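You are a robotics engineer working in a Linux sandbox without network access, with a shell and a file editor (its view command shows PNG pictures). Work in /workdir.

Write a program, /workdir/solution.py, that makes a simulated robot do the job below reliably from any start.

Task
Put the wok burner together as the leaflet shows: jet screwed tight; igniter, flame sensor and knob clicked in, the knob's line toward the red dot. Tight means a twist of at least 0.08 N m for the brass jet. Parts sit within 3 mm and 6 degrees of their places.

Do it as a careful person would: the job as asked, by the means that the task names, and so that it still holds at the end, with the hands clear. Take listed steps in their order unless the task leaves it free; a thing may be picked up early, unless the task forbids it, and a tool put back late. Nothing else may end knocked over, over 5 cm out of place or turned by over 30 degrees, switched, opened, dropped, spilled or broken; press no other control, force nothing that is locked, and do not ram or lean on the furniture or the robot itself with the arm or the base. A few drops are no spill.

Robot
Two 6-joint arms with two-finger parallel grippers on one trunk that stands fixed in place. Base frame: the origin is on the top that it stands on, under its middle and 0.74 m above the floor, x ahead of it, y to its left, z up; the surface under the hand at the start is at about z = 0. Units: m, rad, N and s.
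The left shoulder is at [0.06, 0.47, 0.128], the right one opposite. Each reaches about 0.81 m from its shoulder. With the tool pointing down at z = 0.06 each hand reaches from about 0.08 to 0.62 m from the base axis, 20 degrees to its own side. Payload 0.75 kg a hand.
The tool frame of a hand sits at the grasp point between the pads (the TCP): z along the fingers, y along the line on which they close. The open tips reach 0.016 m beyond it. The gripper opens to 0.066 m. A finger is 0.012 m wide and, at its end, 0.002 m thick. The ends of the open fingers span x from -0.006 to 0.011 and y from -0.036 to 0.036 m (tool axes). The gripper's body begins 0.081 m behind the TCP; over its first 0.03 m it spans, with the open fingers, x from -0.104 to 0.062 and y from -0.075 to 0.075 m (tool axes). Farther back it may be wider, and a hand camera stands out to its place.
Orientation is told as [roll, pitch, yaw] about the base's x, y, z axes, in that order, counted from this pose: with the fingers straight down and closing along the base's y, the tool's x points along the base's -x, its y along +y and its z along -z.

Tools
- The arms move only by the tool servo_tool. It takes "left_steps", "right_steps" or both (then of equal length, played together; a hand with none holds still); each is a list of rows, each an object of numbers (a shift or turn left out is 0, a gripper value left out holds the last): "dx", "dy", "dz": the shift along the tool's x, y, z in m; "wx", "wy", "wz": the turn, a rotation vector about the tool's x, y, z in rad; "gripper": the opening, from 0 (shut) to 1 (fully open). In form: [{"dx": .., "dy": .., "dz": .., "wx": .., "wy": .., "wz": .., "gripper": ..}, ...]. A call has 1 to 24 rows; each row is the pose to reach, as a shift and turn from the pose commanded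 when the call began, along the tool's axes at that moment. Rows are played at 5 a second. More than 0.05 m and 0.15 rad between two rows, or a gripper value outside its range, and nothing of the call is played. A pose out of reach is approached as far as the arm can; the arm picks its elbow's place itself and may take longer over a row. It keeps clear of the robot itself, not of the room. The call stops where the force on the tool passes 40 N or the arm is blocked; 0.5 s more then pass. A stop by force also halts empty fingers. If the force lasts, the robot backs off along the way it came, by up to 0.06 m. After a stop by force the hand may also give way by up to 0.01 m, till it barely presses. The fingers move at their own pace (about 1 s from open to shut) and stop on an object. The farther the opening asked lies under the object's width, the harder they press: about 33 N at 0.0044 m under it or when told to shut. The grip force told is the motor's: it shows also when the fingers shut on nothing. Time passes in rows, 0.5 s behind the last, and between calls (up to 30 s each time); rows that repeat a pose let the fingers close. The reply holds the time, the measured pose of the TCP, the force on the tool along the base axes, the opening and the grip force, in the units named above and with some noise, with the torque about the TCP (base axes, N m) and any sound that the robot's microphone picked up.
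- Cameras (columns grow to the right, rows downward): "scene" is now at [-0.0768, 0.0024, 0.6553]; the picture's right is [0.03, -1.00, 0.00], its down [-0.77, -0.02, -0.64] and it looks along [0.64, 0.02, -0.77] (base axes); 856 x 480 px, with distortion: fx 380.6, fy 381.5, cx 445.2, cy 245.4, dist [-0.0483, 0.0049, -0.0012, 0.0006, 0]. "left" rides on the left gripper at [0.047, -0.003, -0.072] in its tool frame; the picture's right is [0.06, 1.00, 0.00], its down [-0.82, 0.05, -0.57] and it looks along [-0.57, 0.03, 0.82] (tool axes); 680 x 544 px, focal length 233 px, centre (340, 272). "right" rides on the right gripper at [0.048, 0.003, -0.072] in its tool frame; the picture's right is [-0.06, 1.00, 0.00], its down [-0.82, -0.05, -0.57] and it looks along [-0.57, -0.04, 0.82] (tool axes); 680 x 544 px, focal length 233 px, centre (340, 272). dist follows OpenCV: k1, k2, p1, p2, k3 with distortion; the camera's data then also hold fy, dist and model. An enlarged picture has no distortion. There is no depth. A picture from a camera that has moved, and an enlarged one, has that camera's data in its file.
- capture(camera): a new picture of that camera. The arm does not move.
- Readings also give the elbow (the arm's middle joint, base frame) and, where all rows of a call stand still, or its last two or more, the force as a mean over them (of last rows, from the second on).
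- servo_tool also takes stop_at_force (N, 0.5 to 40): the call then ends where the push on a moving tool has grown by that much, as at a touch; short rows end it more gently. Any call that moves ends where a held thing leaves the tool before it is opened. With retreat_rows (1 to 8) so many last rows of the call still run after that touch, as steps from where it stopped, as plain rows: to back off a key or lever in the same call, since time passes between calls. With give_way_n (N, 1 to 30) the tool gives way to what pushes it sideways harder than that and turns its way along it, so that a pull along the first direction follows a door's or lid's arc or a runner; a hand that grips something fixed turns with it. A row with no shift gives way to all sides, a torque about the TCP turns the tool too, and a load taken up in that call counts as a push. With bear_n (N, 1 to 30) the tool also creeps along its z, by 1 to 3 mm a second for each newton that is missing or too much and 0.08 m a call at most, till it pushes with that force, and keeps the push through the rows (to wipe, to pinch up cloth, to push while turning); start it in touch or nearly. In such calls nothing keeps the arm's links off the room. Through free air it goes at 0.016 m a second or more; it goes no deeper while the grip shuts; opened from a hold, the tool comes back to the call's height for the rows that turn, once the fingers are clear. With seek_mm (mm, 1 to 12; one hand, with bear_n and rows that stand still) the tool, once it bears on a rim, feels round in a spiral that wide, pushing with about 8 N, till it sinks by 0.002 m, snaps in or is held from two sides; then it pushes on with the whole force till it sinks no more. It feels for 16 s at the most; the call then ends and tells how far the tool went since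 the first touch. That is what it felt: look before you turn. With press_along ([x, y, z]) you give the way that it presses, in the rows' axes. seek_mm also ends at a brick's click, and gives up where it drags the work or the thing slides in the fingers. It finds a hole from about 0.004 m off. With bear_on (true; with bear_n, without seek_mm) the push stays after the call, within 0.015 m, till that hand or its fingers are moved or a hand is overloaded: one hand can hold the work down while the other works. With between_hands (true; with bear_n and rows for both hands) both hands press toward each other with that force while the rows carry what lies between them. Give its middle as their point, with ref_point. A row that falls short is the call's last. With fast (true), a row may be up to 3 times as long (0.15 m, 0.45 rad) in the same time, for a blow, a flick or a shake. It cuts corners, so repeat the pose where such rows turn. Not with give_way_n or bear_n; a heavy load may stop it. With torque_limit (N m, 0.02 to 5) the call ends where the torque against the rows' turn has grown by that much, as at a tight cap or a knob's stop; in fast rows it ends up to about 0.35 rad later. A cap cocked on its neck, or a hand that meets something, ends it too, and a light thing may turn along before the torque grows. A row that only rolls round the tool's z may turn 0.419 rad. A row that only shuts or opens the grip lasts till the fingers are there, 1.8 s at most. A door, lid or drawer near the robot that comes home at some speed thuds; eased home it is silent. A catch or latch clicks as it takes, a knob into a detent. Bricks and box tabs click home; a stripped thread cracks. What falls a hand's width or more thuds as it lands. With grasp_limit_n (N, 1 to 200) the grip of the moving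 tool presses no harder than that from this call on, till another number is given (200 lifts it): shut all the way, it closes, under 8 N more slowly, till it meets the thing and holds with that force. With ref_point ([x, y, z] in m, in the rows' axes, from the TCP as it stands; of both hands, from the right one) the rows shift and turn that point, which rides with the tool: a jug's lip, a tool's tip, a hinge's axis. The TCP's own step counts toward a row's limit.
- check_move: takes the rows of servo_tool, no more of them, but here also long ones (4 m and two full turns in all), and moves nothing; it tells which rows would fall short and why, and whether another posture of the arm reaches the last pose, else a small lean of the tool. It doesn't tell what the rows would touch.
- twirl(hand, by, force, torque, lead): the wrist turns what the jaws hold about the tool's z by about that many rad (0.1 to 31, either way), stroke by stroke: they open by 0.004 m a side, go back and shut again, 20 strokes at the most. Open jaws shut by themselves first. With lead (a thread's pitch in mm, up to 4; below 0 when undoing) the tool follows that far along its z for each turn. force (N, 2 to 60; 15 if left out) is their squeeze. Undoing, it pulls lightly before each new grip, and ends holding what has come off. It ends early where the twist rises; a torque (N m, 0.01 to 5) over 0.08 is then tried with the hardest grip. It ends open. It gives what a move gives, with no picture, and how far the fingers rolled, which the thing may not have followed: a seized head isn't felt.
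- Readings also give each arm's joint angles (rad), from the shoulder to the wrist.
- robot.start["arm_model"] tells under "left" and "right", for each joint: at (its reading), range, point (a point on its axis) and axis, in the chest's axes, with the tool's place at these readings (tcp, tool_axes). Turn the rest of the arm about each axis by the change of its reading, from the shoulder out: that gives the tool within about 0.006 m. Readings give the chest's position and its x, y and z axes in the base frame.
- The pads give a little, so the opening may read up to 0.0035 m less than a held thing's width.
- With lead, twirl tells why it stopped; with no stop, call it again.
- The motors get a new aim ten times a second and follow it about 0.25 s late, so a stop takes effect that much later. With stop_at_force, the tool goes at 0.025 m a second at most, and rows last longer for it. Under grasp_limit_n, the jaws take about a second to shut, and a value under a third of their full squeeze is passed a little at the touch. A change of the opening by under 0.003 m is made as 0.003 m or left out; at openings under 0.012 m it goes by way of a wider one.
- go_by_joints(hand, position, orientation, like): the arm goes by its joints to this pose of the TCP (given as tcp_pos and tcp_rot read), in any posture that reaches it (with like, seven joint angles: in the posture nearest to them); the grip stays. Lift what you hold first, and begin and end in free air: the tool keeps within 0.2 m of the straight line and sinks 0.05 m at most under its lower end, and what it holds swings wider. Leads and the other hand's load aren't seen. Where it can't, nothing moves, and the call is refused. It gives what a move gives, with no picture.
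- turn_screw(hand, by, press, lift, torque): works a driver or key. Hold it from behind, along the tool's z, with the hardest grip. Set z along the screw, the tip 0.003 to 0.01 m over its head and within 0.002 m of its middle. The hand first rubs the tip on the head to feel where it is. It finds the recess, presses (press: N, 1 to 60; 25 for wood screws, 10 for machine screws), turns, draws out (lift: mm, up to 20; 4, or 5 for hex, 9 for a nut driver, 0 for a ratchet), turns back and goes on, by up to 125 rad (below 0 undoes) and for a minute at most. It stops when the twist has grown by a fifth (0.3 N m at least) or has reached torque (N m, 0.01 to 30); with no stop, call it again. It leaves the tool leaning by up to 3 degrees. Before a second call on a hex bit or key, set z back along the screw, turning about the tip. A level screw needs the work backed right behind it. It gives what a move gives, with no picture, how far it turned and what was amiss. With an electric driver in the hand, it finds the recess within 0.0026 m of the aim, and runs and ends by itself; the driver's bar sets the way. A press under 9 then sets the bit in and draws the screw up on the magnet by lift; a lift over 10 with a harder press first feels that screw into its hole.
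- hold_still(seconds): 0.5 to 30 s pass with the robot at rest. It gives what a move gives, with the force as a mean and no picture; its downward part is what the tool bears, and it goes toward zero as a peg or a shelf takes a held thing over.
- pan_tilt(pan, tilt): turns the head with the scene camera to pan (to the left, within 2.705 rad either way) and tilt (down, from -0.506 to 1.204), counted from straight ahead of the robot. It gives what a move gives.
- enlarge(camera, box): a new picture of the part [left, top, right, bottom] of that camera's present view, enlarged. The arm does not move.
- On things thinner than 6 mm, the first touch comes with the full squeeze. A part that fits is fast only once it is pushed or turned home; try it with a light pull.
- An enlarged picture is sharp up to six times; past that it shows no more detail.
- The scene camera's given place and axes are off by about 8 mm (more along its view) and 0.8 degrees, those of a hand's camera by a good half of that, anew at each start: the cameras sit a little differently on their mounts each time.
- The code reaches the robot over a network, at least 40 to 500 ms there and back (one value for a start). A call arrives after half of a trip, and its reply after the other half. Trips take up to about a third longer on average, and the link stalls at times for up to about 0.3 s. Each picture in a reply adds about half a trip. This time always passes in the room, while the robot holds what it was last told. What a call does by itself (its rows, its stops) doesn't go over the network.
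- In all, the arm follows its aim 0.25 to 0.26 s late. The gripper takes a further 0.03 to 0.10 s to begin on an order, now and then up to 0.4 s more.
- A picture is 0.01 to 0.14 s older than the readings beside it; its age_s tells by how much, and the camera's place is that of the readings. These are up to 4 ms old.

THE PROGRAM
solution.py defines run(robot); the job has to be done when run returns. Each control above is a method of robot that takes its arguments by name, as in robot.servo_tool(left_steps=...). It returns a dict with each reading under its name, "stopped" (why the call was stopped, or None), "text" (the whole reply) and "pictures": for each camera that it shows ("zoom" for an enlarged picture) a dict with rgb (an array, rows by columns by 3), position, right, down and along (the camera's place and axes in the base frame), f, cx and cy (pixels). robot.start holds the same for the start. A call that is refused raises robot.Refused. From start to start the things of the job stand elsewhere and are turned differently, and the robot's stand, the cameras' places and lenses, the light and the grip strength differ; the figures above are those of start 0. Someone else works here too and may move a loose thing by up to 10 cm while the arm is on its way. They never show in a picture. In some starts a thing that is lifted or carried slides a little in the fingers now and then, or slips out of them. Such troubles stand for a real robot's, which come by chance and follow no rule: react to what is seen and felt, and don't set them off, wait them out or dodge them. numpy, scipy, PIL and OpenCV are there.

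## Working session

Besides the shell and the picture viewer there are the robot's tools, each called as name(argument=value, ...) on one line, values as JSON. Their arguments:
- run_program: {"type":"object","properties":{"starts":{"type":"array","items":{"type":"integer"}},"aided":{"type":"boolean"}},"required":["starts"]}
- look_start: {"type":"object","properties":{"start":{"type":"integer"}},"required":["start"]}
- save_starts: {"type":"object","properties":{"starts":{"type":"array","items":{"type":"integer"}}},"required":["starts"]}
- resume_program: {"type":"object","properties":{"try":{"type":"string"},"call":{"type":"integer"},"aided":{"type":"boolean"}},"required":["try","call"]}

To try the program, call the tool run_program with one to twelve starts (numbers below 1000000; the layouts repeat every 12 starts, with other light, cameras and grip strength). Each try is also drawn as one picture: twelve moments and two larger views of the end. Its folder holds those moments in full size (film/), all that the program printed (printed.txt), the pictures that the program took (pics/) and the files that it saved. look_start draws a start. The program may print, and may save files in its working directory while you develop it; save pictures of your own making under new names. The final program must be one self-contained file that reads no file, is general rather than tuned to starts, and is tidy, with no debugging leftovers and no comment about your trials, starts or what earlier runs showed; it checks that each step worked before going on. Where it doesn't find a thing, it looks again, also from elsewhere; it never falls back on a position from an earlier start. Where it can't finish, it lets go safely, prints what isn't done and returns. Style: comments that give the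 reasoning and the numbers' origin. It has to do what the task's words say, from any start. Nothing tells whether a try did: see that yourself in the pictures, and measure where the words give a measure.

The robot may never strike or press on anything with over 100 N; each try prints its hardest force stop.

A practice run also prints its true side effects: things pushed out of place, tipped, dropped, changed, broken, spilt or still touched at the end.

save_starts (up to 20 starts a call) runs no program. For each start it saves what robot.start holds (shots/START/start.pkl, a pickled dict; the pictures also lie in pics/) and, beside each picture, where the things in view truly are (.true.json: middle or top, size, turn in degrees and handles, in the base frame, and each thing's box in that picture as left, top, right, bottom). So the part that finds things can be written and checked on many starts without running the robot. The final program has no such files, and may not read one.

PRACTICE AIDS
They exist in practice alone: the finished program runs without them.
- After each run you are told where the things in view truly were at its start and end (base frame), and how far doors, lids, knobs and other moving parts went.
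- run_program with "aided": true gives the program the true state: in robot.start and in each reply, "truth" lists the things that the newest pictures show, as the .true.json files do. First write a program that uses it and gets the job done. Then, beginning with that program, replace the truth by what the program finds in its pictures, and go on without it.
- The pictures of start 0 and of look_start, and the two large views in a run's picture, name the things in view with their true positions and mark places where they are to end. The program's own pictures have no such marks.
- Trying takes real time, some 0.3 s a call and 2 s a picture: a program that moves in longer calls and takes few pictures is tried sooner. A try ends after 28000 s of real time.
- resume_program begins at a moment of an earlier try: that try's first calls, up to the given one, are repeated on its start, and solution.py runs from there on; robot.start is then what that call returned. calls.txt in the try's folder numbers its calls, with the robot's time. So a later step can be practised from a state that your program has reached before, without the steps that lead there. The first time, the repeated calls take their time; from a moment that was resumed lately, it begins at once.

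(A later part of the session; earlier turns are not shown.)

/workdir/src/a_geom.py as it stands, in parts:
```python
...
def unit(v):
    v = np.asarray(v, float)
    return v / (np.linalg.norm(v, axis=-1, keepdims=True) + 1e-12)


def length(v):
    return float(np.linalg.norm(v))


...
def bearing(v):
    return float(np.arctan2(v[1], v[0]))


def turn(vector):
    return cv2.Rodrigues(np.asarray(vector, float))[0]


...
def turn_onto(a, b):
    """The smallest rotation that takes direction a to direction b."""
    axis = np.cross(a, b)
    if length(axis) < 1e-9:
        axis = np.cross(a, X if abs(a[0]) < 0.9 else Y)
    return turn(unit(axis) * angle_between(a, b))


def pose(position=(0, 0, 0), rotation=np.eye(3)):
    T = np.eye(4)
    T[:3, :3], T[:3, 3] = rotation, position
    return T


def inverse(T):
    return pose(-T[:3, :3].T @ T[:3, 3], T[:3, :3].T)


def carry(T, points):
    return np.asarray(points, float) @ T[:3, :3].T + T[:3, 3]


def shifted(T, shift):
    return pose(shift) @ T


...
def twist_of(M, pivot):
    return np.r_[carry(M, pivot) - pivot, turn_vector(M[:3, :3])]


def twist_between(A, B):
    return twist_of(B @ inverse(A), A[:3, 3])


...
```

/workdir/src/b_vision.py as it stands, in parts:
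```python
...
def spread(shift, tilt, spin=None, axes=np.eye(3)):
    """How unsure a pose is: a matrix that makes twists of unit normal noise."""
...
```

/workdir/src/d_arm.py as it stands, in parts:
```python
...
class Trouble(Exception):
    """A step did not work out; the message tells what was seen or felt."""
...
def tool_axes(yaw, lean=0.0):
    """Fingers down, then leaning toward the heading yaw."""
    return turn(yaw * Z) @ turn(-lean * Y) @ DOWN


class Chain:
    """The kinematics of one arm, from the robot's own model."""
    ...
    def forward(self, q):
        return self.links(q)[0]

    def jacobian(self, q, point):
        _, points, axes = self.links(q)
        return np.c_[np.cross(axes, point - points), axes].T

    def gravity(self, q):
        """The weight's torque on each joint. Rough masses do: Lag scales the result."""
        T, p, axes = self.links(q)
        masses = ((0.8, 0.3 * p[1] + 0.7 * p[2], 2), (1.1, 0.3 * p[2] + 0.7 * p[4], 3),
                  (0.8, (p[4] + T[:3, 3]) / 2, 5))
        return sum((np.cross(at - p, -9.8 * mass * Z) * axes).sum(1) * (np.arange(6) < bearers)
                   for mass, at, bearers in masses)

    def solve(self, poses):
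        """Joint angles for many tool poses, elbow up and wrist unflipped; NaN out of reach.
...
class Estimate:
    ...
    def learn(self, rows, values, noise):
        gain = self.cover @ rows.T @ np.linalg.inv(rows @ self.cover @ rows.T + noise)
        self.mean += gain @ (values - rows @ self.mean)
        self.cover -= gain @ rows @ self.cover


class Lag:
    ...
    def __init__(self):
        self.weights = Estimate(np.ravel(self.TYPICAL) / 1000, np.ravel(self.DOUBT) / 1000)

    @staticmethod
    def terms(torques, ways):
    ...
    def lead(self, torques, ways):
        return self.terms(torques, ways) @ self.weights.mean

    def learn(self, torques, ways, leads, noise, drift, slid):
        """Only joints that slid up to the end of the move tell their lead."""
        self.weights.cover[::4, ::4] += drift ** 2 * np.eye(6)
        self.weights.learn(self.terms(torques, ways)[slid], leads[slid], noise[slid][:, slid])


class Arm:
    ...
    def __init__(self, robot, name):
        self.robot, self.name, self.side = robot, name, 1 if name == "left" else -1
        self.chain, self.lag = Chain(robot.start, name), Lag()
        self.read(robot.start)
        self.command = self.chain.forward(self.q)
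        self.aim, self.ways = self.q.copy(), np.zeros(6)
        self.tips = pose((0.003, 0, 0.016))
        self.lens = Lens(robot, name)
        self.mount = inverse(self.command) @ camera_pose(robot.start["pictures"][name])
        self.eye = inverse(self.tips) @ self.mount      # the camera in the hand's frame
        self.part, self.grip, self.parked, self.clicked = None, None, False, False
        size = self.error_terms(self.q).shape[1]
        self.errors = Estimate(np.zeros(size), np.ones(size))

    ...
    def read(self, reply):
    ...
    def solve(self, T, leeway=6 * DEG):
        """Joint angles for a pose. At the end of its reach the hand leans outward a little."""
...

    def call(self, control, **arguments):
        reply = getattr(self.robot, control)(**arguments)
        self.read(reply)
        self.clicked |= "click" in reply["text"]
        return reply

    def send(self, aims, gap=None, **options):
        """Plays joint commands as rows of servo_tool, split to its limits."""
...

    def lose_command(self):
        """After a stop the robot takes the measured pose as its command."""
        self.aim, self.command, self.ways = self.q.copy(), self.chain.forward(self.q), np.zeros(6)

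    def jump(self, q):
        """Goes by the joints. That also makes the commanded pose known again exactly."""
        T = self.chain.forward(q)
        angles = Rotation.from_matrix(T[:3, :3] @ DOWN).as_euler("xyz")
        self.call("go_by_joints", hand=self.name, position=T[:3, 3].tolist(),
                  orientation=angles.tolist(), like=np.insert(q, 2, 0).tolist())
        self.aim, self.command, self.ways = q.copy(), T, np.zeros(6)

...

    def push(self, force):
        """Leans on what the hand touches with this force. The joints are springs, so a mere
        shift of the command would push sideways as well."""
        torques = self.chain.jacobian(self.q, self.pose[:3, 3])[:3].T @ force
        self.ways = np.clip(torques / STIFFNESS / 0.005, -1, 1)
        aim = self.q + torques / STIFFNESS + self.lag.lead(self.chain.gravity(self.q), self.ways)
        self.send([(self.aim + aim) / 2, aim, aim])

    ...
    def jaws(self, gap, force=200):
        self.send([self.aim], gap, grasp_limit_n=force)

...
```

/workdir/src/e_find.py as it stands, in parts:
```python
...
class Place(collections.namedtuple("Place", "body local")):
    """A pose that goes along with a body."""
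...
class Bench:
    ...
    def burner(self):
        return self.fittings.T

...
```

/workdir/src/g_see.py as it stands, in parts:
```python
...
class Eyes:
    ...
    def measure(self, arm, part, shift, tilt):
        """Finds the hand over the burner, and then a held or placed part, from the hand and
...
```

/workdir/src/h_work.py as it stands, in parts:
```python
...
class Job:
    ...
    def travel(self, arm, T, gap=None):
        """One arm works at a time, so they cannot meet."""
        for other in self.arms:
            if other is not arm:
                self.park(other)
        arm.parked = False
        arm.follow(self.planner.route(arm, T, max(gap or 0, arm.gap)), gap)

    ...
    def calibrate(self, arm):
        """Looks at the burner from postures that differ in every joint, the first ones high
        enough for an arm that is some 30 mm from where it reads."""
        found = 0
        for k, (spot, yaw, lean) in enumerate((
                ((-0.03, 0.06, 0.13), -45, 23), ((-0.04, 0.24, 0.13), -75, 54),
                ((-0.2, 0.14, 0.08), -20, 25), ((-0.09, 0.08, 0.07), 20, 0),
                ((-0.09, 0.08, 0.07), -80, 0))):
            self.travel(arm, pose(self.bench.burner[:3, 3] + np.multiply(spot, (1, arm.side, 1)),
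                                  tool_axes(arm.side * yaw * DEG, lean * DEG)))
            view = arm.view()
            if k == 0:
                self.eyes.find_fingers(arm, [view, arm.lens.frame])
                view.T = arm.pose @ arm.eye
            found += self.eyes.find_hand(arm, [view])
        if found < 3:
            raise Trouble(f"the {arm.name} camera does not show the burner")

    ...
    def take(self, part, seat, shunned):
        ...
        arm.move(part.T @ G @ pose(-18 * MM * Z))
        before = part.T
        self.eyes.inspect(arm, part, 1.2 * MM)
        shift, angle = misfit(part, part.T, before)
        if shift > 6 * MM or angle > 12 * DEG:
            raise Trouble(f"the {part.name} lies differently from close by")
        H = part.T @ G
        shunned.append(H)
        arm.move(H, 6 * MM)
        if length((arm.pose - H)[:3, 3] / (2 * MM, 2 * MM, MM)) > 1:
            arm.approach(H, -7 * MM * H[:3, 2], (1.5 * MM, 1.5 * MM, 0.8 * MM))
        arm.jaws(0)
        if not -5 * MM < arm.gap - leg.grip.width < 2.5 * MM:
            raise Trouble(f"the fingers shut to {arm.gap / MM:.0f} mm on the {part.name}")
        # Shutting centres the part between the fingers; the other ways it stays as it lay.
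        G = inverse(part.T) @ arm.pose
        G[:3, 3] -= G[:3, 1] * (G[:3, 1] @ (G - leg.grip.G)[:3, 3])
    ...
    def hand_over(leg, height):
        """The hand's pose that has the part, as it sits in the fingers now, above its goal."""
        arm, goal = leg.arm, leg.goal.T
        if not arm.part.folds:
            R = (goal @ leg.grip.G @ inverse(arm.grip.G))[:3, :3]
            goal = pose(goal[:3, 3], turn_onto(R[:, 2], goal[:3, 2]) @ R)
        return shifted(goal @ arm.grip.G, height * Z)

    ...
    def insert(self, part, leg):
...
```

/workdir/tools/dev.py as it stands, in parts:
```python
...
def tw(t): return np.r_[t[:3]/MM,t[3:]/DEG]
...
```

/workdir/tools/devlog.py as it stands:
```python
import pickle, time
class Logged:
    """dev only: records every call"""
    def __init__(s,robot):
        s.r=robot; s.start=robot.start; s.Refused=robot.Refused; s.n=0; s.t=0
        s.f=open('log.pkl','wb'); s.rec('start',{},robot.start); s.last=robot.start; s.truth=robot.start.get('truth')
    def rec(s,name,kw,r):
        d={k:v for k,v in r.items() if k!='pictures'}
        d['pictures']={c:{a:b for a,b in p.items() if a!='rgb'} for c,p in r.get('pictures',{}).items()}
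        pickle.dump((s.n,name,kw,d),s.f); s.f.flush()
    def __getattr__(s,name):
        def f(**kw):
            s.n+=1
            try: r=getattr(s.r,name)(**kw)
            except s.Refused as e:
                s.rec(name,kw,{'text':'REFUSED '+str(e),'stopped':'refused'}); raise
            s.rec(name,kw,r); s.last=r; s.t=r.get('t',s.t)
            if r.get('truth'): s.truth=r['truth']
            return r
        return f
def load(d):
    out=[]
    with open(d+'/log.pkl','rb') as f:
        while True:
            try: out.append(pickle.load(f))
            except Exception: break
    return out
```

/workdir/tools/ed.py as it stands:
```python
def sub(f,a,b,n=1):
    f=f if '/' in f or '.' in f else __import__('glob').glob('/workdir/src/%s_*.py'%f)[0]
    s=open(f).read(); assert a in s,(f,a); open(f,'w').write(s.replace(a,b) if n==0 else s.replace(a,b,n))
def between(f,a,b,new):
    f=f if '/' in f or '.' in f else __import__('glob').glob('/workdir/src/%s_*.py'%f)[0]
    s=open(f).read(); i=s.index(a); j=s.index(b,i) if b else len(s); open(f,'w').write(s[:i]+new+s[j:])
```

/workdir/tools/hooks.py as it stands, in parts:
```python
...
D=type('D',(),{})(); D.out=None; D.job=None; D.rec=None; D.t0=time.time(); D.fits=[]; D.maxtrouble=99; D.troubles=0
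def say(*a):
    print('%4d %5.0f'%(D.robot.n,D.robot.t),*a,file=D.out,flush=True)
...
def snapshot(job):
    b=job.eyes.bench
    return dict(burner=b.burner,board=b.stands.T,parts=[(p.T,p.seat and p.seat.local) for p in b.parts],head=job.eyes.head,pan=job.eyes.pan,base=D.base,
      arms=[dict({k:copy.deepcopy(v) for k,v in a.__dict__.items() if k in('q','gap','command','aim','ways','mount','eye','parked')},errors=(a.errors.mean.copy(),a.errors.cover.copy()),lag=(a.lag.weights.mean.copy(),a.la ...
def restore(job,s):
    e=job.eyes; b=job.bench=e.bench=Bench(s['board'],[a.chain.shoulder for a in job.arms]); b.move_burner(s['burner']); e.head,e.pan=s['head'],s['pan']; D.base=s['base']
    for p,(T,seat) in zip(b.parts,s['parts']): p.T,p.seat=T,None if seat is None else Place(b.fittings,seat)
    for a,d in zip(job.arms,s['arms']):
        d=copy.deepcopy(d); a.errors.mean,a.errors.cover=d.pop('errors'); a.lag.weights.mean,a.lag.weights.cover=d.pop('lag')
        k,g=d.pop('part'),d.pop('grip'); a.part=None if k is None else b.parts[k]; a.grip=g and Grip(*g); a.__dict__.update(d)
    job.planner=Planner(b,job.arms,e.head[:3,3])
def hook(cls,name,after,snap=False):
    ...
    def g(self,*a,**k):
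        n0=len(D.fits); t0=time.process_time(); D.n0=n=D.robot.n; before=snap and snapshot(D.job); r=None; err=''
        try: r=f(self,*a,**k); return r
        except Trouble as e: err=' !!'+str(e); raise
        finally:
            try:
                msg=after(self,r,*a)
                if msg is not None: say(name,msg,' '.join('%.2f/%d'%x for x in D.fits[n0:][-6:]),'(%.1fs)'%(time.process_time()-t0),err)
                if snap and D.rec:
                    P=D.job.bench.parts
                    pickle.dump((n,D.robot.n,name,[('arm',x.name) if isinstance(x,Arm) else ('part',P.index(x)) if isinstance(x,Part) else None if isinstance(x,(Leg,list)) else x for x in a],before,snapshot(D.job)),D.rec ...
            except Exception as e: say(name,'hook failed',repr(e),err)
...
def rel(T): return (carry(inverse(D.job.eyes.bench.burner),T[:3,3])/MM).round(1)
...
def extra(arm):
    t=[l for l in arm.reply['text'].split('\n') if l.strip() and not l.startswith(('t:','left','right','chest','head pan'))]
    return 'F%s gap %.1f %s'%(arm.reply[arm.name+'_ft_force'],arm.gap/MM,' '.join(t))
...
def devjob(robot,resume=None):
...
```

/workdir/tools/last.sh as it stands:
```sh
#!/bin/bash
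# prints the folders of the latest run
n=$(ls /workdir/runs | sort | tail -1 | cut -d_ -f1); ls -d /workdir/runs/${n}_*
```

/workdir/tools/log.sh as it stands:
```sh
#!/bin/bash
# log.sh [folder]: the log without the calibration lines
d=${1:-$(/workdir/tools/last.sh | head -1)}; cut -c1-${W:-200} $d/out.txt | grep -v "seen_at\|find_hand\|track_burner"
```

```bash
cd /workdir && cat > /tmp/l5.py <<'E'
exec(open('tools/dev.py').read())
L=load('runs/017_start127'); c=Chain(L[0][3],'left'); goal=np.array([.8,.45,1.15,.39,1.45,-1.53]); G=c.forward(goal)
rad=unit((G[:3,3]-c.shoulder)*[1,1,0]); Bm=np.array([rad,np.cross(Z,rad),Z])
cols=[]
for a,b in ((3,16),(17,30),(31,44),(45,58),(59,72),(73,114),(115,128),(129,142)):
    col=[]
    for n,name,kw,r in L[a:b+1]:
        if a==73 and name!='hold_still': continue
        e=Bm@(r['left_tcp_pos']-G[:3,3])/MM; F=Bm@r['left_ft_force']
        col.append('%4.1f %4.1f %4.1f (%3.0f %2.0f)'%(*e,F[0],F[2]))
    cols.append(col)
print('C F G H I J K L')
for row in zip(*cols): print(' | '.join(row))
print([{k:round(v*1e3,1) for k,v in w.items()} for w in L[20][2]['left_steps']])
E
python3 /tmp/l5.py
```

```text
C F G H I J K L
-1.2  0.5  1.9 (  1  3) | -0.0 -1.5 -1.4 ( -6  0) | -0.4  1.5 -1.3 ( -7 -1) | -0.8  1.1  2.0 (  2  5) | -0.6  0.8  0.1 ( -2  2) | -0.3 -0.3 -1.0 ( -4  2) |  0.5  0.1 -0.4 (  3  4) |  0.9  0.5  0.3 ( -3  2)
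-2.2 -1.0 -0.5 (  4  4) |  0.3 -0.7 -0.1 ( -0  3) |  0.3  1.4 -0.1 ( -0  3) | -1.2  0.6  1.0 (  3  3) | -1.3  0.4  1.6 (  1  4) |  0.2 -0.0  0.1 (  1  4) |  0.5 -0.4  1.3 (  1  4) | -2.4 -0.4  0.6 ( -2  2)
-1.6 -2.4 -2.7 (  2  4) |  0.8  0.6  0.0 (  3  5) |  1.1  0.3 -0.8 ( -3  0) | -1.7 -0.3  1.3 (  1  6) |  0.1 -0.4 -1.1 (  0  3) | -1.2  1.9 -2.8 (-11 -4) |  0.1  1.0 -1.7 (  2  4) |  1.3 -1.9 -1.2 (  3  5)
-1.7 -2.5 -3.5 (  1  5) |  0.5  0.6 -0.5 ( -5  1) |  0.6 -0.2  0.4 (  1  4) | -1.0 -0.0  0.0 ( -3  2) | -0.9  0.5 -0.2 (  2  5) |  0.6  0.6  0.5 (  1  3) |  0.1 -0.2 -1.4 ( -0  2) |  1.3 -2.5 -2.6 (  3  4)
 0.1 -1.8  2.0 (  2  5) | -0.0  0.3 -2.7 (  3  4) |  0.6  0.4 -0.7 (  4  4) |  1.2  0.2 -1.2 ( -2  1) |  0.4  0.4  1.1 (  1  4) |  0.2  0.4  0.5 (  3  4) | -0.6  0.4 -1.2 ( -0  3) |  1.2 -0.5 -2.7 ( -2  2)
 1.7 -0.8 -1.1 ( -1  3) | -1.3 -0.0  0.7 ( -0  3) | -0.5 -0.7  1.1 (  2  5) |  0.7 -0.8 -1.2 ( -5 -0) |  0.3  0.9  1.1 (  2  5) |  0.4  0.3 -3.0 (  4  4) |  0.2  0.2 -2.4 (  3  4) |  0.5 -2.0 -0.3 (  2  4)
-2.0  0.1  1.8 ( -0  3) |  0.0  0.3  0.0 (  3  4) |  0.0 -0.0  0.2 ( -1  3) | -0.1 -1.9  0.7 (  2  5) |  0.1  0.1  0.0 (  2  5) | -0.1  0.7 -0.2 (  2  5) | -0.6 -0.6 -1.9 ( -8 -1) | -1.7 -0.5  2.8 (  2  4)
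-1.5 -1.1  3.2 (  3  3) |  0.0  1.2 -1.4 ( -6  1) |  0.1  0.5 -1.2 ( -0  3) |  0.6 -0.3 -3.4 (  3  4) |  0.6  0.9  0.1 (  2  4) | -0.4  0.1  0.1 ( -2  2) |  0.3 -0.1 -2.2 ( -2  2) | -1.4  3.2 -0.2 ( -9 -2)
-2.2 -1.4  2.2 ( -1  2) |  0.7  1.6  0.5 (  2  4) |  0.3 -0.2 -0.8 (  3  4) |  1.4  0.5 -0.1 (  2  5) |  1.1  0.6 -1.5 (  2  4) |  0.4 -0.5  0.4 (  2  4) |  0.6 -0.2 -2.7 (  3  5) | -0.4  3.0  0.9 (  1  4)
-1.4 -0.6  3.9 (  1  4) | -0.7  0.2 -0.9 (  2  4) | -1.6 -0.6 -1.1 ( -3  2) |  0.3  0.9  0.4 (  0  4) | -0.7 -0.5  0.4 (  3  5) | -0.1  0.9  0.2 (  1  4) | -0.1 -0.3 -1.0 (  3  5) |  0.7  0.2 -1.6 (  1  4)
 0.3  0.0  0.5 ( -1  3) |  0.7  0.6 -0.1 (  2  4) |  0.4 -1.0  0.0 ( -1  3) | -0.2  0.5  0.8 (  2  4) | -1.3  0.0 -1.5 (  1  4) |  0.6  0.9 -0.1 (  3  3) |  0.5  0.1  0.4 (  2  5) |  0.9  0.1 -0.5 (  3  4)
-1.1  0.5 -2.1 (  1  3) | -0.1  0.7 -0.1 (  3  3) |  0.3 -0.7 -0.3 (  3  4) |  1.3  0.9  0.6 (  2  4) | -0.7  1.0 -0.3 ( -1  3) | -0.7 -0.4 -0.1 ( -2  3) | -0.3 -0.5  1.1 (  1  4) |  0.3  1.9 -1.7 ( -3  2)
 1.2 -2.3 -1.0 ( -0  3) |  0.9 -0.3 -0.8 ( -4  2) | -0.6  0.5 -0.4 (  2  4) |  0.5  0.5 -1.4 ( -3  1) |  0.4  1.0  2.3 (  2  3) | -0.0  0.1 -0.4 ( -2  2) | -0.1 -0.4  0.7 (  1  6) | -1.5  0.2 -4.2 ( -9 -0)
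 0.2 -2.3  2.7 (  1  4) |  0.2 -0.1  0.2 (  0  3) | -0.1  0.7  0.2 ( -3  2) |  1.5  0.3 -0.4 ( -0  3) | -0.0  0.3 -0.3 (  0  3) |  1.0 -0.6 -4.7 (  6  3) |  0.7  0.2 -0.6 (  3  5) |  2.1  1.0 -1.8 ( -1  2)
[{'dx': -17.9, 'dy': -2.6, 'dz': -32.4, 'wx': -46.8, 'wy': 12.6, 'wz': 71.9}, {'dx': -17.9, 'dy': -2.6, 'dz': -32.4, 'wx': -46.8, 'wy': 12.6, 'wz': 71.9}, {'dx': -4.4, 'dy': -0.7, 'dz': -6.8, 'wx': -5.3, 'wy': 7.1, 'wz': 24.1}, {'dx': -2.6, 'dy': -0.4, 'dz': -4.1, 'wx': -3.2, 'wy': 4.3, 'wz': 14.5}, {'dx': -1.5, 'dy': -0.2, 'dz': -2.3, 'wx': -1.8, 'wy': 2.4, 'wz': 8.1}, {'dx': -0.7, 'dy': -0.1, 'dz': -1.1, 'wx': -0.9, 'wy': 1.2, 'wz': 4.0}, {'dx': -0.3, 'dy': -0.0, 'dz': -0.5, 'wx': -0.4, 'wy': 0.5, 'wz': 1.6}, {'dx': 0.0, 'dy': 0.0, 'dz': 0.0, 'wx': 0.0, 'wy': 0.0, 'wz': 0.0}]
```

```bash
cd /workdir && sed -i 's/isinstance(x,(Leg,list))/isinstance(x,(Leg,list,Place))/' tools/hooks.py && cat > solution.py <<'E'
exec(open('/workdir/tools/dev.py').read()); exec(open('/workdir/tools/hooks.py').read())
def run(robot):
    job=self=devjob(robot,('015_start127',44)); arm=job.arms[0]; part=arm.part
    job.eyes.measure(arm,part,1.5*MM,3*DEG)
    seat=job.bench.burner@part.seats[0]
    goal=pose(seat[:3,3],turn_onto(part.T[:3,2],Z)@part.T[:3,:3])
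    leg=D.leg=Leg(arm,arm.grip,None,Place(job.bench.fittings,inverse(job.bench.burner)@goal),True)
    T=job.hand_over(leg,part.depth+2*MM); goal=arm.solve(T); way=goal-arm.solve(shifted(T,5*MM*Z))
    r=np.copysign(np.maximum(abs(way),RUN_UP),way); w=np.sign(r); g=arm.chain.gravity(goal)
    A=goal+arm.lag.lead(g,w); B=goal-r+arm.lag.lead(g,-w)
    for kind in 'ABCD':
        out=[]; t0=time.time(); s0=D.robot.t
        for k in range(10):
          try:
            if kind in 'CD': arm.send([B-3*r,B-3*r])
            if kind!='D': arm.jump(B)
            if kind in 'AD': arm.jump(A); arm.send([A])
            else: arm.jump(A-.5*r); arm.send([A-.3*r,A-.15*r,A,A])
          except robot.Refused as e: say('refused',e)
          out.append(np.r_[1e3*(arm.q-goal),tw(twist_between(arm.chain.forward(goal),arm.chain.forward(arm.q)))[:3]])
        say(kind,'mean',np.mean(out,0).round(1),'sd',np.std(out,0).round(2),time.time()-t0,D.robot.t-s0)
    for h in (7,3,0,-5):
        q=arm.solve(job.hand_over(leg,h*MM))
        try: arm.jump(q+arm.lag.lead(g,w)); say(h,rel(arm.pose@inverse(arm.grip.G)),extra(arm))
        except robot.Refused as e: say('refused',e)
E
```

```text
(no output)
```

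resume_program(try="015_start127", call=44, aided=true)

```text
start 127: the program ran to its end; ended at 209 s after 137 calls; force stops 0; side effects: ring jet is still touched; picture: runs/018_start127/film.png
truly, at the start (base frame, m): grey mixing tube middle [0.174, 0.269, 0.008], turned -121.0 degrees; grey burner head middle [0.447, 0.259, 0.019], turned -96.0 degrees; large brass flame ring middle [0.475, 0.446, 0.014], turned 164.0 degrees; black cover ring middle [0.298, 0.418, 0.013], turned 139.0 degrees; small brass crown middle [0.352, -0.369, 0.016], turned 149.0 degrees; black centre disc middle [0.295, -0.168, 0.014], turned -172.0 degrees; black pan support arm middle [0.432, -0.147, 0.046], turned -6.0 degrees; black pan support arm middle [0.426, -0.206, 0.046], turned -6.0 degrees; black pan support arm middle [0.42, -0.266, 0.046], turned -6.0 degrees; black pan support arm middle [0.414, -0.326, 0.046], turned -6.0 degrees; green bezel middle [0.289, -0.319, 0.018], turned -96.0 degrees; brass jet middle [0.148, -0.121, 0.004], turned 115.0 degrees; white igniter middle [0.272, -0.229, 0.013], turned 5.0 degrees; copper flame sensor middle [0.174, -0.278, 0.013], turned 139.0 degrees; black control knob middle [0.134, -0.221, 0.006], turned 69.0 degrees; steel burner base middle [0.355, 0.052, 0.039], turned -96.0 degrees
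truly, at the end (base frame, m): grey mixing tube middle [0.174, 0.269, 0.008], turned -121.0 degrees; grey burner head middle [0.447, 0.259, 0.019], turned -96.0 degrees; large brass flame ring middle [0.475, 0.446, 0.014], turned 164.0 degrees; black cover ring middle [0.298, 0.418, 0.013], turned 139.0 degrees; small brass crown middle [0.352, -0.369, 0.016], turned 149.0 degrees; black centre disc middle [0.295, -0.168, 0.014], turned -172.0 degrees; black pan support arm middle [0.432, -0.147, 0.046], turned -6.0 degrees; black pan support arm middle [0.426, -0.207, 0.046], turned -6.0 degrees; black pan support arm middle [0.42, -0.266, 0.046], turned -6.0 degrees; black pan support arm middle [0.414, -0.326, 0.046], turned -6.0 degrees; green bezel middle [0.289, -0.319, 0.018], turned -96.0 degrees; brass jet middle [0.364, 0.045, 0.069], turned 37.0 degrees; white igniter middle [0.272, -0.228, 0.013], turned 96.0 degrees; copper flame sensor middle [0.174, -0.278, 0.013], turned 54.0 degrees; black control knob middle [0.134, -0.221, 0.006], turned 69.0 degrees; steel burner base middle [0.355, 0.052, 0.039], turned -96.0 degrees
```

```bash
cd /workdir && tools/log.sh
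```

```text
   3     0 measure left jet at [ 1.6  2.8 26.1] tilt 0.4 yaw -119.8 ERR [-0.6  0.2 -0.4] tilt 0/0 0.66/791 0.67/885 0.70/326 (0.3s) 
  33   108 A mean [ 5.2  1.6 -1.   1.5 -0.4 -0.6 -2.2 -2.  -0.5] sd [1.07 1.46 3.24 2.1  3.42 2.82 0.17 0.24 0.34] 33.57416319847107 107.9
  63   138 B mean [ 6.8 -0.1 -0.  -0.4 -0.8  1.7 -2.7 -2.1  0. ] sd [0.84 2.03 3.94 1.22 4.2  1.92 0.32 0.29 0.22] 46.68211317062378 29.599999999999994
 103   178 C mean [ 5.2 -1.  -2.5  3.4  2.4  0.6 -2.5 -2.2  1.4] sd [0.85 1.87 3.7  2.76 4.11 2.1  0.18 0.2  0.66] 77.7382652759552 41.0
 133   206 D mean [ 4.5  0.1 -4.5  4.1  3.3  0.8 -2.1 -2.3  1.5] sd [0.95 1.19 2.05 2.38 2.16 2.27 0.22 0.23 0.17] 60.22288703918457 27.30000000000001
 134   206 7 [-2.4 -3.6 14.4] F[3.2, -6.2, 14.3] gap 16.5 
 135   207 3 [-3.1 -5.3 12.1] F[3.8, -5.2, 13.3] gap 16.5 
 136   208 0 [-3.1 -5.9 11.4] F[2.2, -4.2, 11.8] gap 16.5 
 137   209 -5 [-3.1 -6.9  8.8] F[2.7, -4.9, 14.8] gap 16.5 
```

```bash
cd /workdir && python3 - <<'E'
exec(open('tools/ed.py').read())
between('d','    def lose_command(self)','    def push(self, force)','''    def jump(self, aim):
        """Gives the joints a new command directly. Rows of servo_tool land up to a tenth of
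        their length off; this is good to 0.2 mm and makes the commanded pose known again."""
        T = self.chain.forward(aim)
        angles = Rotation.from_matrix(T[:3, :3] @ DOWN).as_euler("xyz")
        self.call("go_by_joints", aim, hand=self.name, position=T[:3, 3].tolist(),
                  orientation=angles.tolist(), like=np.insert(aim, 2, 0).tolist())

    def leading(self, path):
        """The commands under which the joints really run along the path. A joint that is to
        stay is kept amid its friction."""
        path = np.array([self.q, *path])
        aims, moving = [], np.ptp(path, axis=0) > 0.0015
        for before, q in zip(path, path[1:]):
            self.ways = np.where(abs(q - before) > 1e-4, np.sign(q - before), self.ways) * moving
            aims.append(q + self.lag.lead(self.chain.gravity(q), self.ways))
        return aims

    def follow(self, path, gap=None):
        aims = self.leading(path)
        self.send(aims + aims[-1:], gap)     # one row more lets the arm come to rest

    def step(self, q):
        """Goes to near joint angles through free air, and learns from where it comes to rest."""
        before = self.q
        self.jump(self.leading([q])[0])
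        self.call("hold_still", self.aim, seconds=0.5)
        # The robot solves for the joints to some 3 mrad of the tool's turn.
        scatter = np.linalg.solve(self.chain.jacobian(self.q, self.command[:3, 3]),
                                  spread(0.25 * MM, 0.003))
        self.lag.learn(self.q, self.chain.gravity(self.q), self.ways, self.aim - self.q,
                       scatter @ scatter.T, self.ways * (self.q - before) > RUN_UP / 2)

    def near(self, T):
        """Joint angles for a near pose: over a few cm the joints' way there is straight."""
        q = self.solve(T)
        if abs(q - self.q).max() > 1:
            raise Trouble(f"the {self.name} wrist would have to flip")
        return q

    def move(self, T):
        self.step(self.near(T))

    def feel(self, T, step=2 * MM):
        """Moves in short rows to a pose that may lie beyond a touch."""
        twist = twist_between(self.pose, T)
        count = int(max(length(twist[:3]), length(twist[3:]) / 10) / step) + 2
        self.follow(np.linspace(self.q, self.near(T), count)[1:])

    def approach(self, T, back, within):
        """Comes to pose T from the offset back. Only a joint that slides ends where it is
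        told, so all get a run-up; what is learnt from a miss corrects the next attempt."""
        goal = self.near(T)
        way = goal - self.solve(shifted(T, back))
        before = goal - np.copysign(np.maximum(abs(way), RUN_UP), way)
        for attempt in range(4):
            self.step(before)
            self.step(goal)
            if length((T - self.pose)[:3, 3] / within) < 1 + 0.3 * attempt:
                break

''')
between('d','    def call(self, control','    def jump(self','''    def call(self, control, aim, **arguments):
        """Calls a control that leaves the joints with this command, unless it is stopped:
        then the robot takes the measured pose for its command."""
        try:
            reply = getattr(self.robot, control)(**arguments)
        except self.robot.Refused as refusal:
            raise Trouble(f"the {self.name} arm refused: {refusal}") from None
        self.read(reply)
        self.clicked |= "click" in reply["text"]
        self.aim = self.q if reply["stopped"] else aim
        if reply["stopped"]:
            raise Trouble(f"the {self.name} arm was {reply['stopped']}")

    @property
    def command(self):
        return self.chain.forward(self.aim)

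    def send(self, aims, gap=None, **options):
        """Plays joint commands as rows of servo_tool, split to its limits."""
        path = [self.aim]
        for aim in aims:
            step = twist_between(self.chain.forward(path[-1]), self.chain.forward(aim))
            limit = ROW_TURN if (aim - path[-1])[:5].any() else ROW_ROLL
            count = int(max(length(step[:3]) / ROW_SHIFT, length(step[3:]) / limit)) + 1
            path += list(np.linspace(path[-1], aim, count + 1)[1:])
        for first in range(1, len(path), ROWS):
            some, rows = path[first:first + ROWS], []
            for aim in some:
                step = twist_of(inverse(self.command) @ self.chain.forward(aim), np.zeros(3))
                rows.append(dict(zip(("dx", "dy", "dz", "wx", "wy", "wz"), step.tolist())))
            if gap is not None:
                rows[0]["gripper"] = float(np.clip(gap / OPEN, 0, 1))
            self.call("servo_tool", some[-1], **{self.name + "_steps": rows}, **options)

''')
sub('d','''        self.command = self.chain.forward(self.q)
        self.aim, self.ways = self.q.copy(), np.zeros(6)
        self.tips = pose((0.003, 0, 0.016))''','''        self.aim, self.ways = self.q, np.zeros(6)
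        self.tips = pose((3.6 * MM, 0, 15 * MM))      # the hand's frame in the tool's''')
sub('d','''np.ravel(self.DOUBT) / 1000)
''','''np.ravel(self.DOUBT) / 1000)
        self.posture = np.zeros(6)
''')
between('d','    def learn(self, torques, ways, leads','        self.weights.learn(','''    def learn(self, q, torques, ways, leads, noise, slid):
        """Only joints that slid tell their lead. What the model misses changes with the posture."""
        drift, self.posture = 0.0003 + 0.003 * min(length(q - self.posture), 0.5), q
        self.weights.cover[::4, ::4] += drift ** 2 * np.eye(6)
''')
sub('h','arm.move(H, 6 * MM)','arm.move(H)')
sub('h','''            self.travel(arm, pose(self.bench.burner[:3, 3] + np.multiply(spot, (1, arm.side, 1)),
                                  tool_axes(arm.side * yaw * DEG, lean * DEG)))
''','''            H = pose(self.bench.burner[:3, 3] + np.multiply(spot, (1, arm.side, 1)),
                     tool_axes(arm.side * yaw * DEG, lean * DEG))
            self.travel(arm, H)
            arm.step(arm.q + (-1) ** k * 2 * RUN_UP * [1, 1, -1, 1, 1, 1])      # shows the friction
''')
sub('tools/hooks.py',"d=copy.deepcopy(d); ","d=copy.deepcopy(d); d.pop('command',0); ")
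sub('tools/hooks.py',"'q','gap','command','aim'","'q','gap','tips','aim'")
E
cat > solution.py <<'E'
exec(open('/workdir/tools/dev.py').read()); exec(open('/workdir/tools/hooks.py').read())
def run(robot):
    job=self=devjob(robot,('015_start120',94)); arm=job.arms[0]; part=job.bench.parts[0]
    arm.tips=pose((.003,0,.016)); arm.lag=Lag()
    job.eyes.measure(arm,part,1.5*MM,3*DEG)
    R=tool_axes(bearing(part.T[:3,3]-arm.chain.shoulder))
    for z in (13,8):
      for x in (-13,-11,-9,-7,-5,-3,0,3,5,7,9,11):
        H=pose(job.bench.burner[:3,3]+z*MM*Z,R)@pose(-x*MM*X)
        arm.approach(H,5*MM*Z,(.7*MM,.7*MM,MM)); arm.push(0*Z)
        a=carry(inverse(arm.pose),job.bench.burner[:3,3])/MM
        try: arm.jaws(0,8)
        except Trouble as e: say(e)
        say('SCAN',a.round(1),(carry(inverse(arm.pose),job.bench.burner[:3,3])/MM).round(1),arm.gap)
        arm.jaws(.026)
E
```

```text
(no output)
```

resume_program(try="015_start120", call=94, aided=true)

```text
start 120: the program ran to its end; ended at 426 s after 239 calls; force stops 0; side effects: ring body is still touched; picture: runs/019_start120/film.png
truly, at the start (base frame, m): grey mixing tube middle [0.274, 0.262, 0.017], turned -40.0 degrees; grey burner head middle [0.428, 0.256, 0.016], turned -93.0 degrees; large brass flame ring middle [0.423, 0.433, 0.01], turned 141.0 degrees; black cover ring middle [0.249, 0.425, 0.01], turned 109.0 degrees; small brass crown middle [0.303, -0.154, 0.013], turned -93.0 degrees; black centre disc middle [0.299, -0.239, 0.011], turned -93.0 degrees; black pan support arm middle [0.433, -0.15, 0.043], turned -3.0 degrees; black pan support arm middle [0.431, -0.21, 0.043], turned -3.0 degrees; black pan support arm middle [0.428, -0.27, 0.043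], turned -3.0 degrees; black pan support arm middle [0.425, -0.33, 0.043], turned -3.0 degrees; green bezel middle [0.3, -0.329, 0.014], turned -93.0 degrees; brass jet middle [0.201, -0.178, 0.012], turned -89.0 degrees; white igniter middle [0.247, -0.155, 0.01], turned -96.0 degrees; copper flame sensor middle [0.18, -0.39, 0.002], turned -96.0 degrees; black control knob middle [0.135, -0.27, 0.003], turned 133.0 degrees; steel burner base middle [0.347, 0.044, 0.036], turned -93.0 degrees
truly, at the end (base frame, m): grey mixing tube middle [0.274, 0.262, 0.017], turned -40.0 degrees; grey burner head middle [0.428, 0.256, 0.016], turned -93.0 degrees; large brass flame ring middle [0.423, 0.433, 0.01], turned 141.0 degrees; black cover ring middle [0.249, 0.425, 0.01], turned 109.0 degrees; small brass crown middle [0.303, -0.154, 0.013], turned -93.0 degrees; black centre disc middle [0.299, -0.239, 0.011], turned -93.0 degrees; black pan support arm middle [0.433, -0.15, 0.043], turned -3.0 degrees; black pan support arm middle [0.431, -0.21, 0.043], turned -3.0 degrees; black pan support arm middle [0.428, -0.27, 0.043], turned -3.0 degrees; black pan support arm middle [0.425, -0.33, 0.043], turned -3.0 degrees; green bezel middle [0.3, -0.329, 0.014], turned -93.0 degrees; brass jet middle [0.359, 0.044, 0.061], turned 14.0 degrees; white igniter middle [0.248, -0.156, 0.01], turned -69.0 degrees; copper flame sensor middle [0.18, -0.391, 0.001], turned -87.0 degrees; black control knob middle [0.135, -0.27, 0.003], turned 133.0 degrees; steel burner base middle [0.347, 0.045, 0.036], turned -93.0 degrees
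```

```bash
cd /workdir && tools/log.sh | grep "SCAN\|approach\|measure"
```

```text
   3     0 measure left jet at [-0.2  0.1  3.9] tilt 0.5 yaw -30.8 ERR [ 0.  -0.3  0.4] tilt 1/0 0.67/926 0.70/1111 0.66/444 (0.4s) 
   7   168 approach left miss [-0.1 -0.  -0.3  0.   0.1  0.2] F[1.6, -2.6, 4.1] gap 30.0   (0.0s) 
   9   172 SCAN [-13.1  -0.1  12.7] [-16.1   0.3  12.4] 0.0
  14   177 approach left miss [-0.4 -0.2 -0.  -0.2  0.  -0.2] F[2.4, -2.8, 3.7] gap 26.0   (0.0s) 
  16   180 SCAN [-11.1   0.3  13.2] [-11.7  -0.5  13.3] 0.0133
  33   198 approach left miss [-0.7 -0.2 -0.7  0.   0.   0.1] F[-3.9, 5.7, 0.1] gap 26.2   (0.0s) 
  35   200 SCAN [-9.3  0.6 12.2] [-9.4  0.  12.2] 0.0161
  44   210 approach left miss [ 0.1 -0.2 -0.4 -0.1  0.  -0.2] F[2.6, -3.2, 3.7] gap 26.0   (0.0s) 
  46   212 SCAN [-7.  -0.  12.6] [-7.  -0.3 12.6] 0.0169
  51   217 approach left miss [-0.1 -0.2  0.7  0.1 -0.1 -0.1] F[1.3, -1.3, 3.3] gap 26.0   (0.0s) 
  53   220 SCAN [-4.9  0.2 13.6] [-5.  -0.4 13.6] 0.0171
  58   225 approach left miss [ 0.1  0.2 -0.2  0.2 -0.1 -0.1] F[1.2, -1.1, 4.0] gap 26.1   (0.0s) 
  60   228 SCAN [-2.9  0.1 12.6] [-2.9 -0.2 12.6] 0.0173
  65   233 approach left miss [ 0.1  0.2  0.3 -0.   0.3 -0.1] F[0.5, -0.4, 4.2] gap 26.2   (0.0s) 
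  67   236 SCAN [-0.4 -0.2 13.2] [-0.7 -0.3 13.2] 0.0173
  84   253 approach left miss [ 0.1 -0.2  0.3 -0.2 -0.2 -0. ] F[3.1, -3.9, 4.4] gap 26.2   (0.0s) 
  86   256 SCAN [ 3.2 -0.2 13.2] [ 3.4 -0.4 12.2] 0.0173
  95   265 approach left miss [ 0.1 -0.1 -0.4  0.  -0.2  0.1] F[-1.2, 2.5, 1.9] gap 26.2   (0.0s) 
  97   268 SCAN [ 4.7  0.  12.5] [ 4.7 -0.1 12.5] 0.0173
 102   273 approach left miss [-0.2 -0.  -1.   0.1 -0.1 -0.2] F[3.2, -3.9, 3.8] gap 26.2   (0.0s) 
 104   276 SCAN [ 6.3  0.  12.1] [ 7.2 -0.3 11.2] 0.0168
 109   281 approach left miss [ 0.1 -0.2  0.9 -0.  -0.2 -0.2] F[0.7, -1.1, 3.8] gap 25.8   (0.0s) 
 111   284 SCAN [ 9.3  0.2 13.3] [ 9.8 -0.5 13.2] 0.0149
 120   293 approach left miss [-0.4 -0.2 -0.3 -0.2 -0.2 -0.2] F[4.8, -4.5, 4.0] gap 25.8   (0.0s) 
 122   296 SCAN [10.4  0.4 12.6] [12.4 -0.5 12.7] 0.0109
 127   301 approach left miss [-0.1  0.   0.  -0.1  0.   0. ] F[-5.9, 7.8, 1.5] gap 26.1   (0.0s) 
 129   304 SCAN [-13.1   0.1   8.1] [-13.3  -0.5   8.1] 0.0123
 146   322 approach left miss [ 0.2 -0.1  1.4  0.1  0.   0.2] F[0.7, 0.0, 3.0] gap 26.2   (0.0s) 
 148   325 SCAN [-11.2  -0.3   8.7] [-11.4  -0.3   8.7] 0.0144
 157   334 approach left miss [ 0.4 -0.  -0.  -0.1 -0.1  0.1] F[-3.1, 5.0, 3.6] gap 26.4   (0.0s) 
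 159   337 SCAN [-8.8 -0.2  8. ] [-8.8 -0.2  8. ] 0.0163
 164   342 approach left miss [ 0.3 -0.4  0.6  0.1 -0.   0.1] F[1.6, -2.5, 4.4] gap 26.2   (0.0s) 
 166   344 SCAN [-6.5 -0.3  8.5] [-6.5 -0.5  8.5] 0.0169
 171   350 approach left miss [ 0.3  0.   0.9 -0.2 -0.  -0.2] F[2.0, -2.7, 4.5] gap 26.0   (0.0s) 
 173   352 SCAN [-4.8 -0.5  8.8] [-4.8 -0.1  8.8] 0.0173
 182   361 approach left miss [-0.3  0.1  0.2  0.1 -0.   0.1] F[0.0, 0.7, 2.7] gap 26.2   (0.0s) 
 184   364 SCAN [-3.1  0.2  8.2] [-3.4 -0.4  8.2] 0.0173
 193   374 approach left miss [ 0.   0.1  0.1 -0.1 -0.2  0. ] F[-6.7, 9.7, 3.4] gap 26.2   (0.0s) 
 195   376 SCAN [-0.3 -0.2  8. ] [-0.2 -0.4  8. ] 0.0173
 204   386 approach left miss [ 0.5  0.   0.2 -0.1 -0.1 -0.1] F[-1.8, 3.2, 0.6] gap 26.2   (0.0s) 
 206   388 SCAN [ 3.3 -0.4  8.1] [ 3.2 -0.3  8.1] 0.0173
 215   397 approach left miss [ 0.1  0.2 -0.1  0.1  0.2 -0.2] F[-0.4, 0.8, 4.9] gap 26.2   (0.0s) 
 217   400 SCAN [ 4.8 -0.2  7.8] [ 4.8 -0.2  7.8] 0.0171
 222   405 approach left miss [-0.3  0.   0.2  0.1  0.  -0.1] F[2.5, -2.8, 4.6] gap 26.1   (0.0s) 
 224   408 SCAN [6.8 0.2 8.1] [ 6.8 -0.2  8.1] 0.0169
 229   413 approach left miss [ 0.7  0.1 -0.1 -0.2 -0.2 -0.2] F[-3.7, 6.8, 2.8] gap 26.0   (0.0s) 
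 231   416 SCAN [ 8.8 -0.7  7.8] [ 8.8 -0.7  7.8] 0.0159
 236   421 approach left miss [-0.2  0.4  0.1  0.2 -0.1 -0.2] F[3.5, -3.9, 4.5] gap 25.8   (0.0s) 
 238   424 SCAN [10.6 -0.   8. ] [11.2 -0.1  8. ] 0.013
```

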